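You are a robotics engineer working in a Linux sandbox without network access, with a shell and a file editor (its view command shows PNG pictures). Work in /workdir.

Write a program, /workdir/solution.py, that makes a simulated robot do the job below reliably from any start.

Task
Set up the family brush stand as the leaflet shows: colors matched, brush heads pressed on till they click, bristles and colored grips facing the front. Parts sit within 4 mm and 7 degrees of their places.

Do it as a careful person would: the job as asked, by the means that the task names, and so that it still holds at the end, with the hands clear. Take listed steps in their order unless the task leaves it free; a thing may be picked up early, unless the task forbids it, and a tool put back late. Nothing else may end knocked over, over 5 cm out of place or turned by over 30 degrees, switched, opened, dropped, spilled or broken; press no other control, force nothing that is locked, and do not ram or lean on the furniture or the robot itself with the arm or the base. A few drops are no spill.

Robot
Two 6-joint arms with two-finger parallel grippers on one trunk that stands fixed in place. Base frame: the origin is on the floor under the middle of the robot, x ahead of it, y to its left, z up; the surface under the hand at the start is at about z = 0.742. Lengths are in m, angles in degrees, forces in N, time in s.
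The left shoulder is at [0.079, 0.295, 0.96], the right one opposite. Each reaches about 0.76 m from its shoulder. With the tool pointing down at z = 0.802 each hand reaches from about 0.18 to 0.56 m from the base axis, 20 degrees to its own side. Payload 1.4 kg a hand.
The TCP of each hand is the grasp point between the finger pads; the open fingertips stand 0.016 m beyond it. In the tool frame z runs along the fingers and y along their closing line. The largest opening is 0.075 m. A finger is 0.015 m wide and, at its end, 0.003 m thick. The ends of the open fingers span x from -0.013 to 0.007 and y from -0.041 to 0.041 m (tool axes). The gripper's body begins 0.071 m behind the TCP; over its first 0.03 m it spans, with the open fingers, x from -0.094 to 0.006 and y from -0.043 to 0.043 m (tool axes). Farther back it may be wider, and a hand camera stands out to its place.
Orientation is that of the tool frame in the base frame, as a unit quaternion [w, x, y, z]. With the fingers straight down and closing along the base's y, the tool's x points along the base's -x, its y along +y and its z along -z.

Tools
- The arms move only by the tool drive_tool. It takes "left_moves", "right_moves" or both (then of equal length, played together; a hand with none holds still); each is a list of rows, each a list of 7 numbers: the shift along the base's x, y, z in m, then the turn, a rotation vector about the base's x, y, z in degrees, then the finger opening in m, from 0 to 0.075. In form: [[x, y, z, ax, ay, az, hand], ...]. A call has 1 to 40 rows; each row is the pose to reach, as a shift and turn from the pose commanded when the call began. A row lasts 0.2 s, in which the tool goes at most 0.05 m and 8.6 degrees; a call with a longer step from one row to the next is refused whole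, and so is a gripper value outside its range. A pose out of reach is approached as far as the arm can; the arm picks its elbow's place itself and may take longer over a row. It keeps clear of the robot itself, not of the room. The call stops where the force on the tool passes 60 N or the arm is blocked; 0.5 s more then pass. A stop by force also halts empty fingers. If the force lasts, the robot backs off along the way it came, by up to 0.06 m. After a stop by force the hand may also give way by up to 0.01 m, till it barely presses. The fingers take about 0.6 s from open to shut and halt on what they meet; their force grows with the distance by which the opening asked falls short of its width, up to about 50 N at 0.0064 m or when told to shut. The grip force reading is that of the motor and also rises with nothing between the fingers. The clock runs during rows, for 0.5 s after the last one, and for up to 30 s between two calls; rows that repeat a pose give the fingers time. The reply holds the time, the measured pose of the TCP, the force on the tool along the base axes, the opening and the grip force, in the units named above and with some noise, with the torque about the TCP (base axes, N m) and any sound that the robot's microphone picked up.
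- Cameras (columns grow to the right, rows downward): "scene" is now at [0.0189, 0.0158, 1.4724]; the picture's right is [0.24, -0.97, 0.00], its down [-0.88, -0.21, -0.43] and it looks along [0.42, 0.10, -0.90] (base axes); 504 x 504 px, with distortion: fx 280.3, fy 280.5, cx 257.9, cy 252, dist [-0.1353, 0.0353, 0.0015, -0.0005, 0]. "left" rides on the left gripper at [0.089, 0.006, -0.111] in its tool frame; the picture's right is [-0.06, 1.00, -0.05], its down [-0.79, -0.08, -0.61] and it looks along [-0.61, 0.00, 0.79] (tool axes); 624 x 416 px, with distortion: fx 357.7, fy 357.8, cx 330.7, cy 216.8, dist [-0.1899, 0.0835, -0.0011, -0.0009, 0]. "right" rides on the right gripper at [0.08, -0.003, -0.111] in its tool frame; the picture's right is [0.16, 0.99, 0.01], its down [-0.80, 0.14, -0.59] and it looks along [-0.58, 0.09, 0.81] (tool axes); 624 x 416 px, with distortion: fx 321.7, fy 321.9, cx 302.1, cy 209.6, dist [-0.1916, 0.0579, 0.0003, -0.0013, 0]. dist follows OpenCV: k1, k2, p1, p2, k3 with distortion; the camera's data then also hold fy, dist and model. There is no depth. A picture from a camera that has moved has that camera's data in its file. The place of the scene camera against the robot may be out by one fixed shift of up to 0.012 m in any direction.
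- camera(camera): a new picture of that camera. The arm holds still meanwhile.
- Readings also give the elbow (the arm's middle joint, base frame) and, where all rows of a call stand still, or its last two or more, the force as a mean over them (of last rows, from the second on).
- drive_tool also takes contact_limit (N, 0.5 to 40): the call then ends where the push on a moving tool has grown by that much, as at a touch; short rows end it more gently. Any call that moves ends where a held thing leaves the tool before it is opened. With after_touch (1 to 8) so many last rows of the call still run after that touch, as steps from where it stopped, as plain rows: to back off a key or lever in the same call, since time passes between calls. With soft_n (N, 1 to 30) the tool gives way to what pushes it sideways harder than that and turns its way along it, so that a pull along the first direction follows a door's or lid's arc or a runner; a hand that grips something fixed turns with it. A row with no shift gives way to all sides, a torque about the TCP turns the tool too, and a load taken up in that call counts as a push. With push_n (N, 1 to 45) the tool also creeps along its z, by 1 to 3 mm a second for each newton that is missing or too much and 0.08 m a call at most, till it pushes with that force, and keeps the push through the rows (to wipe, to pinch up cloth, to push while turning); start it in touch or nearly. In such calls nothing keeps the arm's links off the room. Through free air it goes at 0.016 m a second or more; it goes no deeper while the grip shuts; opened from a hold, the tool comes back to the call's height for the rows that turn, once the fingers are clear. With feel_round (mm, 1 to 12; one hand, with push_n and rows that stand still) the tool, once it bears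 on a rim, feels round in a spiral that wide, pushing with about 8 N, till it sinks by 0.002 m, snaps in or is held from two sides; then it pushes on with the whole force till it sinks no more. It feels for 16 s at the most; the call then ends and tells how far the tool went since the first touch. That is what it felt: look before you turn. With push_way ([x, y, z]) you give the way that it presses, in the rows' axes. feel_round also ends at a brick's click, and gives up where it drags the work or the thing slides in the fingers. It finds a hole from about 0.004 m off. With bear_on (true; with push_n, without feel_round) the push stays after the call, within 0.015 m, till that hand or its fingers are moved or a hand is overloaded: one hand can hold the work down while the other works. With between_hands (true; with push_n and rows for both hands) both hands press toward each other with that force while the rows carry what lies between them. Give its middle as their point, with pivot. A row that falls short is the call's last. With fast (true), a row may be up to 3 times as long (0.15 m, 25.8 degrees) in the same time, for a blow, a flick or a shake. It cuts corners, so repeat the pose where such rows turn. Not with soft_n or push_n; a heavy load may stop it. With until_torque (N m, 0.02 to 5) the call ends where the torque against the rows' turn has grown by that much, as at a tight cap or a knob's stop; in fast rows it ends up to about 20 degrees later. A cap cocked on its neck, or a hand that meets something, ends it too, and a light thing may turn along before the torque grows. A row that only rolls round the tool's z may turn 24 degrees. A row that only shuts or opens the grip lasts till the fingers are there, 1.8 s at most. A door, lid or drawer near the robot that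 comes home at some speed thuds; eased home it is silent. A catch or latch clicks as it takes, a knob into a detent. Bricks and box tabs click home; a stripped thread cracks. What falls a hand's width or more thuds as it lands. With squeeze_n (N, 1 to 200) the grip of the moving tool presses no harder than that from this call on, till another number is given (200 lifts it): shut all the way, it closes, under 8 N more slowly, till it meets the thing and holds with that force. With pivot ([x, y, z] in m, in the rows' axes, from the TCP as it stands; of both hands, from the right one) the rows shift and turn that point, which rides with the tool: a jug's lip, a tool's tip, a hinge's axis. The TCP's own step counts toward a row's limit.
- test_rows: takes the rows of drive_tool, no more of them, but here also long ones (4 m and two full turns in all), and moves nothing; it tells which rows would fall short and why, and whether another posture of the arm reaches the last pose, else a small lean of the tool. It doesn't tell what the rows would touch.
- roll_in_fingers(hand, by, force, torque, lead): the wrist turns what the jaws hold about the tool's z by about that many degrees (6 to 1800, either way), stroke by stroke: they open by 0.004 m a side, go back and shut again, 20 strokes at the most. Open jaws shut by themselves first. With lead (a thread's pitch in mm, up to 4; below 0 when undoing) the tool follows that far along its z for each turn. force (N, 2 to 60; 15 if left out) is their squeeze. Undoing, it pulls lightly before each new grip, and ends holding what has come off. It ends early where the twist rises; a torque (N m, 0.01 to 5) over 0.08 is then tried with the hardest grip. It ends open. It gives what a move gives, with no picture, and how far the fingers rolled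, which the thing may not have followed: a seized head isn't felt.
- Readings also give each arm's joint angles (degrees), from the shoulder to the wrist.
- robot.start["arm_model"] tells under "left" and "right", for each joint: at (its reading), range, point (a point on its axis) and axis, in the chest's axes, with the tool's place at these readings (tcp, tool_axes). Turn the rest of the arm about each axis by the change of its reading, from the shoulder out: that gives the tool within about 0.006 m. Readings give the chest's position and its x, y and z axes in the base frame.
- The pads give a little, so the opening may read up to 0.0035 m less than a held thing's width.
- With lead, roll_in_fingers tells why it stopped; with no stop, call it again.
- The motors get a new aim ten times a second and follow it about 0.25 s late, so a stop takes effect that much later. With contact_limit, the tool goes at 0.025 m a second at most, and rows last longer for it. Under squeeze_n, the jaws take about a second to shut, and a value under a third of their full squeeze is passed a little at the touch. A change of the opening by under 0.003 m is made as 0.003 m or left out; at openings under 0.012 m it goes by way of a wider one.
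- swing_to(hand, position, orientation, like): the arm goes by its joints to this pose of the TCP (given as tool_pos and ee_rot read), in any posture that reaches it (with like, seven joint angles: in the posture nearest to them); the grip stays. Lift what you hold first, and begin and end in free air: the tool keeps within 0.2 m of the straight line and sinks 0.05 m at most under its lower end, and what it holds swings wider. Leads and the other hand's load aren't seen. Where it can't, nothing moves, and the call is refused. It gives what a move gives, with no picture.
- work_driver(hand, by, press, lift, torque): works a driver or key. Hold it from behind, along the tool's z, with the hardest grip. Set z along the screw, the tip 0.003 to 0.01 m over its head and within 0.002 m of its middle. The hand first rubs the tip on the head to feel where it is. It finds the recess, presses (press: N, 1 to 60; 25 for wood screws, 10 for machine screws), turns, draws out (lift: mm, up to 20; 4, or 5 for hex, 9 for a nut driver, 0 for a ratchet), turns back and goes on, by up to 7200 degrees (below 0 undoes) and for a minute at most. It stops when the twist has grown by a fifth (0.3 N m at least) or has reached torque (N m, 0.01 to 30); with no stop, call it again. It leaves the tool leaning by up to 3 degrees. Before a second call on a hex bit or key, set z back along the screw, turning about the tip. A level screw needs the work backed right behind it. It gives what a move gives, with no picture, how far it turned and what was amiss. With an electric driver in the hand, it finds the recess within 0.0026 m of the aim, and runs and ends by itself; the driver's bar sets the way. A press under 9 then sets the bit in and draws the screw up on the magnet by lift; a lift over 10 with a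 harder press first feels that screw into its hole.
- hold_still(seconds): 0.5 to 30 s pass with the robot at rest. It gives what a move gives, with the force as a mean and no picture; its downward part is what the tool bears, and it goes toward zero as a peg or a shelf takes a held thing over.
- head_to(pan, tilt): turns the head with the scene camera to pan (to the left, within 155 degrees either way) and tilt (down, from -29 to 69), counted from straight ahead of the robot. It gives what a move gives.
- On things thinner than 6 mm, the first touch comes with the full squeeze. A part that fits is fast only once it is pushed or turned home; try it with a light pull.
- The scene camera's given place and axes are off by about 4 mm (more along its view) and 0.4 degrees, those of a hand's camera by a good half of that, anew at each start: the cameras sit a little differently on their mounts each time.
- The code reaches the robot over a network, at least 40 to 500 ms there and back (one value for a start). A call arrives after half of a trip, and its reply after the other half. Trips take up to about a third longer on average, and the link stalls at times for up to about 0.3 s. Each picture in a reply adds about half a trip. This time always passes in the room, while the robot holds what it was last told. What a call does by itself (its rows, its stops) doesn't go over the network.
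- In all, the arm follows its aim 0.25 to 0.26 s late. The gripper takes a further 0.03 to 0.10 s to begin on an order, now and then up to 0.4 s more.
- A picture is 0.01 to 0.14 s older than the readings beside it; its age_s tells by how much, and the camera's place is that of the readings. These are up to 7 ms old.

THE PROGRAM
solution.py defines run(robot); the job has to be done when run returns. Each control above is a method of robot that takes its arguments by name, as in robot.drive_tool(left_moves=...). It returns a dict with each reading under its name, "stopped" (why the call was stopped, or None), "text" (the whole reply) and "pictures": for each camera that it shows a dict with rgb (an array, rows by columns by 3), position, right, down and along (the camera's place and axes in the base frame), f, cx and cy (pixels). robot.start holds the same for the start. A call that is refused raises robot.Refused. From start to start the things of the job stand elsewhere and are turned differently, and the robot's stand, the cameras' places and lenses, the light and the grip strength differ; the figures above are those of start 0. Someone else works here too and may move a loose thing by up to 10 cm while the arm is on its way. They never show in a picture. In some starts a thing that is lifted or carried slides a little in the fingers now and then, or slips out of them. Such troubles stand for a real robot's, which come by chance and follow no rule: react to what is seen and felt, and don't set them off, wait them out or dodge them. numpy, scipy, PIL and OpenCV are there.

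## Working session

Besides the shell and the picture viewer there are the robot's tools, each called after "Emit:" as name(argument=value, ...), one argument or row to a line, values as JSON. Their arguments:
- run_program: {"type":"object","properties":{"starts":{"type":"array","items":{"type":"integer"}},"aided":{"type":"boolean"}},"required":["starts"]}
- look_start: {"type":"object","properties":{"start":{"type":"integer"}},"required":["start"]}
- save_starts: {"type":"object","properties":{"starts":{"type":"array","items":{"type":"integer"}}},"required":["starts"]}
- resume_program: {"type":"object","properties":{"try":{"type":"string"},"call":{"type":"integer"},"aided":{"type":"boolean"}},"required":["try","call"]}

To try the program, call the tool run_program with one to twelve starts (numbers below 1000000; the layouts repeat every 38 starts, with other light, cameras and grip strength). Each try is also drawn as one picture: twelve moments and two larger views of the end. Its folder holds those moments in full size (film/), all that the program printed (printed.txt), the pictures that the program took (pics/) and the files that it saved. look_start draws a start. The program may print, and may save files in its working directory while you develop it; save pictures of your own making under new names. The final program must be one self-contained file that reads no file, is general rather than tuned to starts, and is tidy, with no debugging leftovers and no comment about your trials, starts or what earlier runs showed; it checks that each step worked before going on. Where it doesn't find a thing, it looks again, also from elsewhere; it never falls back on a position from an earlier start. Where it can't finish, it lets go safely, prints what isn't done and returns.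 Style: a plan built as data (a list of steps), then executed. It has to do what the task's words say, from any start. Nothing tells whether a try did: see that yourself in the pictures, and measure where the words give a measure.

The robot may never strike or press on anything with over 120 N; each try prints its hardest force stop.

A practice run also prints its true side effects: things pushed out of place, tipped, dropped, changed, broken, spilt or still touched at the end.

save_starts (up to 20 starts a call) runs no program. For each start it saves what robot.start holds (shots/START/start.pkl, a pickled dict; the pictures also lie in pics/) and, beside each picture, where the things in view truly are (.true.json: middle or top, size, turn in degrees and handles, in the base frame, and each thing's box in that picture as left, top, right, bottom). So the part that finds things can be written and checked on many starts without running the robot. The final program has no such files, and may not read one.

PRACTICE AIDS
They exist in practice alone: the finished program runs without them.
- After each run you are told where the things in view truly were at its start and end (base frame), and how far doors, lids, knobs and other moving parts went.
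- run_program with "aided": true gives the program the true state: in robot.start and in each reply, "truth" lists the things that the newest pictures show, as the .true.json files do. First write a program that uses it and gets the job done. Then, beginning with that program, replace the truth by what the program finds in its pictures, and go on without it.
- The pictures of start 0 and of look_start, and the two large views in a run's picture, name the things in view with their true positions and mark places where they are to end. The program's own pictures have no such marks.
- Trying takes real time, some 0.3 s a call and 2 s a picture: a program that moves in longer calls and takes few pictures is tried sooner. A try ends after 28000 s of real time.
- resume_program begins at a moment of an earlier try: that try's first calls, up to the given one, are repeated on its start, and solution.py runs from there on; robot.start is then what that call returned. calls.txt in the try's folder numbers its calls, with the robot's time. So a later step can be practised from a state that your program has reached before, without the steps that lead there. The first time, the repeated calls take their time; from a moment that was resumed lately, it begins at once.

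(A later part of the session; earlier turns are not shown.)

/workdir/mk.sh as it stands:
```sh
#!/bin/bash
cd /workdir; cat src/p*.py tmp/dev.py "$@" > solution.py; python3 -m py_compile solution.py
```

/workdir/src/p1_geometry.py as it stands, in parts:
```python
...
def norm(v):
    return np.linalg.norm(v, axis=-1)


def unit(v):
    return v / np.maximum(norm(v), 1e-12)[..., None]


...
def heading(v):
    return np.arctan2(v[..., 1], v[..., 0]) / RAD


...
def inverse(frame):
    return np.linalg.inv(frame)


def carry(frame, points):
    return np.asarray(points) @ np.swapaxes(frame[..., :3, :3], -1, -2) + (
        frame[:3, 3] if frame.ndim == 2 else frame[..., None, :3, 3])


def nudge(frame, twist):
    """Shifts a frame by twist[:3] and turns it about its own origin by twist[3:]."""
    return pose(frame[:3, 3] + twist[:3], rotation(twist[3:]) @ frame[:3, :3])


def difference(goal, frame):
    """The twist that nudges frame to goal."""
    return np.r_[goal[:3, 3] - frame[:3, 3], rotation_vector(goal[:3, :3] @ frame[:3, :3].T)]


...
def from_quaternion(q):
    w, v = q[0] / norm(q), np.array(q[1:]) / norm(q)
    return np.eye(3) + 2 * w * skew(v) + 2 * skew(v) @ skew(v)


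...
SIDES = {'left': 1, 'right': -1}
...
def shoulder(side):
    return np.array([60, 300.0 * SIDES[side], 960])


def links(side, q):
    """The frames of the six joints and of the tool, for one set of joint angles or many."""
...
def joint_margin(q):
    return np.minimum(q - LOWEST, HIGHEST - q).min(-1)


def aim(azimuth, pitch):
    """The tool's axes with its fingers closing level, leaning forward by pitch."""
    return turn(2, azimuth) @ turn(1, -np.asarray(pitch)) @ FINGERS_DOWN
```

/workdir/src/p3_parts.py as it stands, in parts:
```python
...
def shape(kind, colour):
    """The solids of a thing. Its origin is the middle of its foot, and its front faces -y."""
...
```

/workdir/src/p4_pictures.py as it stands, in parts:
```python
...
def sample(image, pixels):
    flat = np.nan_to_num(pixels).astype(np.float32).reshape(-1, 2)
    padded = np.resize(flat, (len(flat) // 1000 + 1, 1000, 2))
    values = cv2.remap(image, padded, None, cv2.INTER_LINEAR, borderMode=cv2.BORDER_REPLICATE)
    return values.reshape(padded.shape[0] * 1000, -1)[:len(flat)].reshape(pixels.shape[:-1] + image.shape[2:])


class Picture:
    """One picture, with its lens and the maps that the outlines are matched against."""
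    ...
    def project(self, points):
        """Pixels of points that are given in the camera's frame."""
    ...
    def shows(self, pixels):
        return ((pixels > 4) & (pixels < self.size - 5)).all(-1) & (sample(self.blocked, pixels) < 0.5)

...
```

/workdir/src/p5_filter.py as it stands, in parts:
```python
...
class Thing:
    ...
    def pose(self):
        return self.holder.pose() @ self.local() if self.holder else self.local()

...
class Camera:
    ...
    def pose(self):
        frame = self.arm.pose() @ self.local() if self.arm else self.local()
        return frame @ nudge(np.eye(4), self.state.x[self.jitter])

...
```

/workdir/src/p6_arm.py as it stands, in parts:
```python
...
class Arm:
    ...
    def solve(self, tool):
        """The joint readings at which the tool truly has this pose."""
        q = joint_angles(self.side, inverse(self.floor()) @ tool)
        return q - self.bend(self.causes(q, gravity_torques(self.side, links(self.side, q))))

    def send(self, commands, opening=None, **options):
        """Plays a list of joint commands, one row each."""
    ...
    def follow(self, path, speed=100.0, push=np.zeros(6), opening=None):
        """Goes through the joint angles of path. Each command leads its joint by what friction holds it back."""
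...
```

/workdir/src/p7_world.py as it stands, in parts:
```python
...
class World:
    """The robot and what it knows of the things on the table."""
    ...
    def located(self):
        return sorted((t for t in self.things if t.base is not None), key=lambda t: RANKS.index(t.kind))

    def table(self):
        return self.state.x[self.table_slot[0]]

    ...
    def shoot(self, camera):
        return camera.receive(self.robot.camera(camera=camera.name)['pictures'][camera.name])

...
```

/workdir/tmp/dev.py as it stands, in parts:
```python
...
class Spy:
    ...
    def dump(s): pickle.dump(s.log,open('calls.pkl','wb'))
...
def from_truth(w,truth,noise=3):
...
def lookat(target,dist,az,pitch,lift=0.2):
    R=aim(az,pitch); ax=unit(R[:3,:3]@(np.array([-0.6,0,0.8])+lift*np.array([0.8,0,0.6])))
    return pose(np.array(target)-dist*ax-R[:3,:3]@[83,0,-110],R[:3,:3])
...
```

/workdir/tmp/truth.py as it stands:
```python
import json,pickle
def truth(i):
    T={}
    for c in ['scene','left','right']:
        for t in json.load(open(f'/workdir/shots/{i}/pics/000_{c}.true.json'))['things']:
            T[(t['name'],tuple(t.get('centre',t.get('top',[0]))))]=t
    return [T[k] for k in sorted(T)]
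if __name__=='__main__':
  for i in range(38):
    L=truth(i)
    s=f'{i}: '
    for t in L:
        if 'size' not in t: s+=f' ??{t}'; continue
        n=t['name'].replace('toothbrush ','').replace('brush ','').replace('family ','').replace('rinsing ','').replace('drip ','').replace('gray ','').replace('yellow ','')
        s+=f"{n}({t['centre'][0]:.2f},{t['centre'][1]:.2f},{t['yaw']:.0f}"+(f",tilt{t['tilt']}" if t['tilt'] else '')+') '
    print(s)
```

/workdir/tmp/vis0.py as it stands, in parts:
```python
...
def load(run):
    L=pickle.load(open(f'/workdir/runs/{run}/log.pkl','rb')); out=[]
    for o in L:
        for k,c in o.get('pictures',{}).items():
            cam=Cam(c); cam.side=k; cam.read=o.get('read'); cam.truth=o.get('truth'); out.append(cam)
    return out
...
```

View /workdir/tmp/a.png

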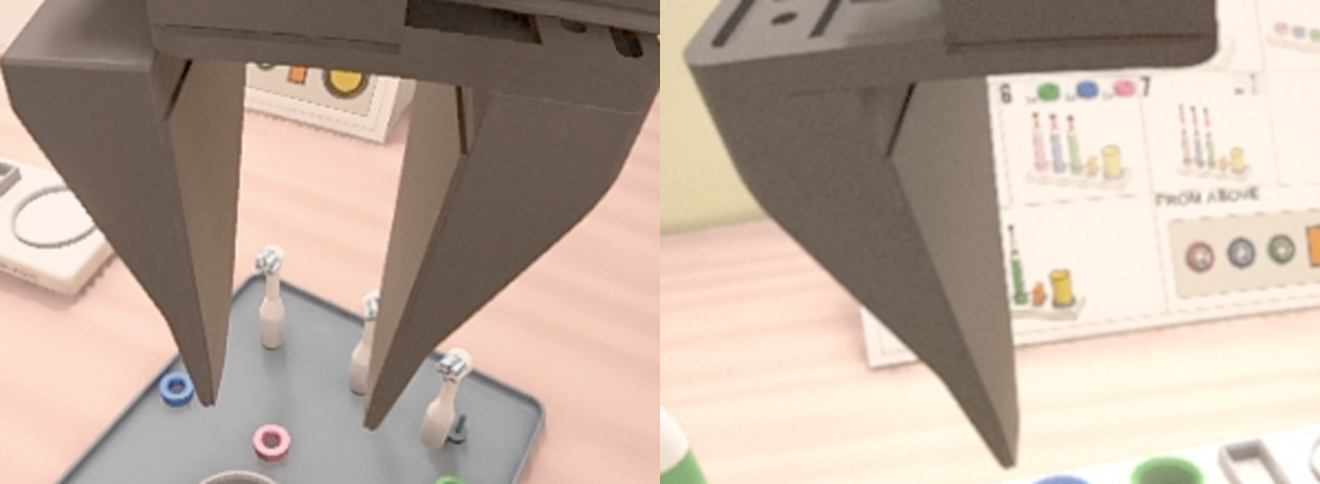

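```bash
cd /workdir; cat > tmp/e6.py <<'E'
def run(robot):
    sys.stdout=open('out.txt','w',buffering=1); robot=Spy(robot); w=World(robot); from_truth(w,robot.start['truth']); st=w.located()[0]
    for s,a in w.arms.items():
        a.follow([a.solve(pose([310,330*SIDES[s],1010])@aim(0,25)),a.solve(pose([300,420*SIDES[s],1020])@aim(20*SIDES[s],25))],200)
    robot.head_to(pan=3,tilt=58); p=w.shoot(w.overview)
    for s,a in w.arms.items():
        c=st.pose()[:3,3]; tr=[t for t in w.things if t.kind=='tray' and (t.pose()[1,3]>100)==(s=='left')][0].pose()[:3,3]
        for tgt,d,daz,pitch,gap in ((c,400,0,25,0),(c,350,25,25,75),(tr,380,0,10,45),(tr,370,35,20,20),(tr,370,-35,20,0),(c,340,-20,25,75)):
            for more in (0,10,20):
                T=lookat(tgt,d,heading(tgt-shoulder(s))+daz,pitch+more); T[2,3]=max(T[2,3],w.table()+215)
                if joint_margin(a.solve(T))>3: break
            else: print('skip',a.solve(T)); continue
            a.follow([a.solve(T)],200,opening=gap); a.send([a.command]*3); w.shoot(a.camera)
        a.follow([a.solve(pose([300,420*SIDES[s],1020])@aim(20*SIDES[s],25))],200)
    robot.dump()
E
./mk.sh tmp/e6.py
```

```text
(no output)
```

Emit:
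run_program(
  starts=[2,3,4,7],
  aided=true,
)

```text
start 2: the program ran to its end; ended at 68 s after 42 calls; force stops 0; side effects: none; picture: runs/013_start2/film.png
truly, at the start (base frame, m): family brush stand middle [0.498, 0.17, 0.761], turned -8.0 degrees; pink toothbrush handle middle [0.497, 0.281, 0.828], turned 111.0 degrees; pink ring middle [0.346, -0.332, 0.744], turned 26.0 degrees; blue toothbrush handle middle [0.518, 0.399, 0.828], turned -121.0 degrees; blue ring middle [0.375, -0.129, 0.748], turned -12.0 degrees; green toothbrush handle middle [0.507, 0.34, 0.828], turned 75.0 degrees; green ring middle [0.402, -0.343, 0.744], turned 107.0 degrees; floss box middle [0.431, 0.407, 0.767], turned -98.0 degrees; gray drip saucer middle [0.296, -0.227, 0.751], turned 167.0 degrees; yellow rinsing cup middle [0.386, 0.322, 0.784], turned 47.0 degrees; brush head middle [0.433, -0.158, 0.784], turned -154.0 degrees; brush head middle [0.424, -0.217, 0.784], turned -152.0 degrees; brush head middle [0.384, -0.275, 0.78], turned -117.0 degrees; brush head tray middle [0.36, -0.208, 0.752], turned -99.0 degrees; handle tray middle [0.443, 0.352, 0.748], turned -100.0 degrees
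truly, at the end (base frame, m): family brush stand middle [0.498, 0.17, 0.761], turned -8.0 degrees; pink toothbrush handle middle [0.497, 0.281, 0.828], turned 111.0 degrees; pink ring middle [0.346, -0.332, 0.744], turned 26.0 degrees; blue toothbrush handle middle [0.518, 0.399, 0.828], turned -121.0 degrees; blue ring middle [0.375, -0.129, 0.748], turned -12.0 degrees; green toothbrush handle middle [0.507, 0.34, 0.828], turned 75.0 degrees; green ring middle [0.402, -0.343, 0.744], turned 107.0 degrees; floss box middle [0.431, 0.407, 0.767], turned -98.0 degrees; gray drip saucer middle [0.296, -0.227, 0.751], turned 167.0 degrees; yellow rinsing cup middle [0.386, 0.322, 0.784], turned 47.0 degrees; brush head middle [0.433, -0.158, 0.784], turned -154.0 degrees; brush head middle [0.424, -0.217, 0.784], turned -152.0 degrees; brush head middle [0.384, -0.275, 0.78], turned -117.0 degrees; handle tray middle [0.443, 0.352, 0.748], turned -100.0 degrees; brush head tray middle [0.36, -0.208, 0.752], turned -99.0 degrees

start 3: the program ran to its end; ended at 69 s after 42 calls; force stops 0; side effects: none; picture: runs/013_start3/film.png
truly, at the start (base frame, m): family brush stand middle [0.538, -0.041, 0.752], turned 13.0 degrees; pink toothbrush handle middle [0.552, 0.27, 0.819], turned 0.0 degrees; pink ring middle [0.463, -0.34, 0.739], turned 26.0 degrees; blue toothbrush handle middle [0.544, 0.21, 0.819], turned -4.0 degrees; blue ring middle [0.454, -0.282, 0.739], turned -74.0 degrees; green toothbrush handle middle [0.536, 0.151, 0.819], turned -12.0 degrees; green ring middle [0.363, -0.445, 0.735], turned 25.0 degrees; floss box middle [0.427, 0.259, 0.758], turned 87.0 degrees; gray drip saucer middle [0.363, -0.366, 0.742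], turned -54.0 degrees; yellow rinsing cup middle [0.452, 0.162, 0.775], turned -145.0 degrees; brush head middle [0.533, -0.264, 0.772], turned -96.0 degrees; brush head middle [0.496, -0.325, 0.772], turned -80.0 degrees; brush head middle [0.517, -0.392, 0.772], turned -93.0 degrees; brush head tray middle [0.447, -0.334, 0.743], turned -98.0 degrees; handle tray middle [0.48, 0.219, 0.739], turned -98.0 degrees
truly, at the end (base frame, m): family brush stand middle [0.538, -0.041, 0.752], turned 13.0 degrees; pink toothbrush handle middle [0.552, 0.27, 0.819], turned 0.0 degrees; pink ring middle [0.463, -0.34, 0.739], turned 26.0 degrees; blue toothbrush handle middle [0.544, 0.21, 0.819], turned -4.0 degrees; blue ring middle [0.454, -0.282, 0.739], turned -74.0 degrees; green toothbrush handle middle [0.536, 0.151, 0.819], turned -12.0 degrees; green ring middle [0.363, -0.445, 0.735], turned 25.0 degrees; floss box middle [0.427, 0.259, 0.758], turned 87.0 degrees; gray drip saucer middle [0.363, -0.366, 0.742], turned -54.0 degrees; yellow rinsing cup middle [0.452, 0.162, 0.775], turned -145.0 degrees; brush head middle [0.533, -0.264, 0.772], turned -96.0 degrees; brush head middle [0.496, -0.325, 0.772], turned -80.0 degrees; brush head middle [0.517, -0.392, 0.772], turned -93.0 degrees; brush head tray middle [0.447, -0.334, 0.743], turned -98.0 degrees; handle tray middle [0.48, 0.219, 0.739], turned -98.0 degrees

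start 4: the program ran to its end; ended at 68 s after 42 calls; force stops 0; side effects: none; picture: runs/013_start4/film.png
truly, at the start (base frame, m): family brush stand middle [0.559, 0.076, 0.758], turned 160.0 degrees; pink toothbrush handle middle [0.513, 0.289, 0.825], turned 33.0 degrees; pink ring middle [0.423, -0.296, 0.745], turned 20.0 degrees; blue toothbrush handle middle [0.529, 0.408, 0.825], turned 11.0 degrees; blue ring middle [0.511, -0.171, 0.745], turned 54.0 degrees; green toothbrush handle middle [0.521, 0.348, 0.825], turned -19.0 degrees; green ring middle [0.469, -0.29, 0.745], turned 88.0 degrees; floss box middle [0.549, 0.481, 0.76], turned -72.0 degrees; gray drip saucer middle [0.444, -0.237, 0.749], turned -136.0 degrees; yellow rinsing cup middle [0.399, 0.324, 0.781], turned 9.0 degrees; brush head middle [0.534, -0.149, 0.778], turned -65.0 degrees; brush head middle [0.558, -0.236, 0.778], turned -87.0 degrees; brush head middle [0.576, -0.277, 0.782], turned -81.0 degrees; handle tray middle [0.457, 0.356, 0.745], turned -97.0 degrees; brush head tray middle [0.504, -0.228, 0.749], turned -81.0 degrees
truly, at the end (base frame, m): family brush stand middle [0.559, 0.076, 0.758], turned 160.0 degrees; pink toothbrush handle middle [0.513, 0.289, 0.825], turned 33.0 degrees; pink ring middle [0.423, -0.296, 0.745], turned 20.0 degrees; blue toothbrush handle middle [0.529, 0.408, 0.825], turned 11.0 degrees; blue ring middle [0.511, -0.171, 0.745], turned 54.0 degrees; green toothbrush handle middle [0.521, 0.348, 0.825], turned -19.0 degrees; green ring middle [0.469, -0.29, 0.745], turned 88.0 degrees; floss box middle [0.549, 0.481, 0.76], turned -72.0 degrees; gray drip saucer middle [0.444, -0.237, 0.749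], turned -136.0 degrees; yellow rinsing cup middle [0.399, 0.324, 0.781], turned 9.0 degrees; brush head middle [0.534, -0.149, 0.778], turned -65.0 degrees; brush head middle [0.558, -0.236, 0.778], turned -87.0 degrees; brush head middle [0.576, -0.277, 0.782], turned -81.0 degrees; handle tray middle [0.457, 0.356, 0.745], turned -97.0 degrees; brush head tray middle [0.504, -0.228, 0.749], turned -81.0 degrees

start 7: the program ran to its end; ended at 84 s after 42 calls; force stops 0; side effects: none; picture: runs/013_start7/film.png
truly, at the start (base frame, m): family brush stand middle [0.451, 0.06, 0.751], turned 174.0 degrees; pink toothbrush handle middle [0.432, 0.393, 0.818], turned -47.0 degrees; pink ring middle [0.249, -0.324, 0.734], turned -98.0 degrees; blue toothbrush handle middle [0.42, 0.334, 0.818], turned 86.0 degrees; blue ring middle [0.36, -0.157, 0.738], turned -4.0 degrees; green toothbrush handle middle [0.409, 0.275, 0.818], turned 165.0 degrees; green ring middle [0.353, -0.337, 0.734], turned -16.0 degrees; floss box middle [0.475, 0.475, 0.753], turned -174.0 degrees; gray drip saucer middle [0.312, -0.212, 0.742], turned 96.0 degrees; yellow rinsing cup middle [0.288, 0.317, 0.775], turned -37.0 degrees; brush head middle [0.409, -0.153, 0.775], turned -96.0 degrees; brush head middle [0.402, -0.212, 0.775], turned -96.0 degrees; brush head middle [0.396, -0.272, 0.775], turned -96.0 degrees; brush head tray middle [0.339, -0.206, 0.742], turned -96.0 degrees; handle tray middle [0.356, 0.346, 0.738], turned -101.0 degrees; toothbrush leaflet middle [0.732, 0.014, 0.863], turned -96.0 degrees
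truly, at the end (base frame, m): family brush stand middle [0.451, 0.06, 0.751], turned 174.0 degrees; pink toothbrush handle middle [0.432, 0.393, 0.818], turned -47.0 degrees; pink ring middle [0.249, -0.324, 0.734], turned -98.0 degrees; blue toothbrush handle middle [0.42, 0.334, 0.818], turned 86.0 degrees; blue ring middle [0.36, -0.157, 0.738], turned -4.0 degrees; green toothbrush handle middle [0.409, 0.275, 0.818], turned 165.0 degrees; green ring middle [0.353, -0.337, 0.734], turned -16.0 degrees; floss box middle [0.475, 0.475, 0.753], turned -174.0 degrees; gray drip saucer middle [0.312, -0.212, 0.742], turned 96.0 degrees; yellow rinsing cup middle [0.288, 0.317, 0.775], turned -37.0 degrees; brush head middle [0.409, -0.153, 0.775], turned -96.0 degrees; brush head middle [0.402, -0.212, 0.775], turned -96.0 degrees; brush head middle [0.396, -0.272, 0.775], turned -96.0 degrees; handle tray middle [0.356, 0.346, 0.738], turned -101.0 degrees; brush head tray middle [0.339, -0.206, 0.742], turned -96.0 degrees
```

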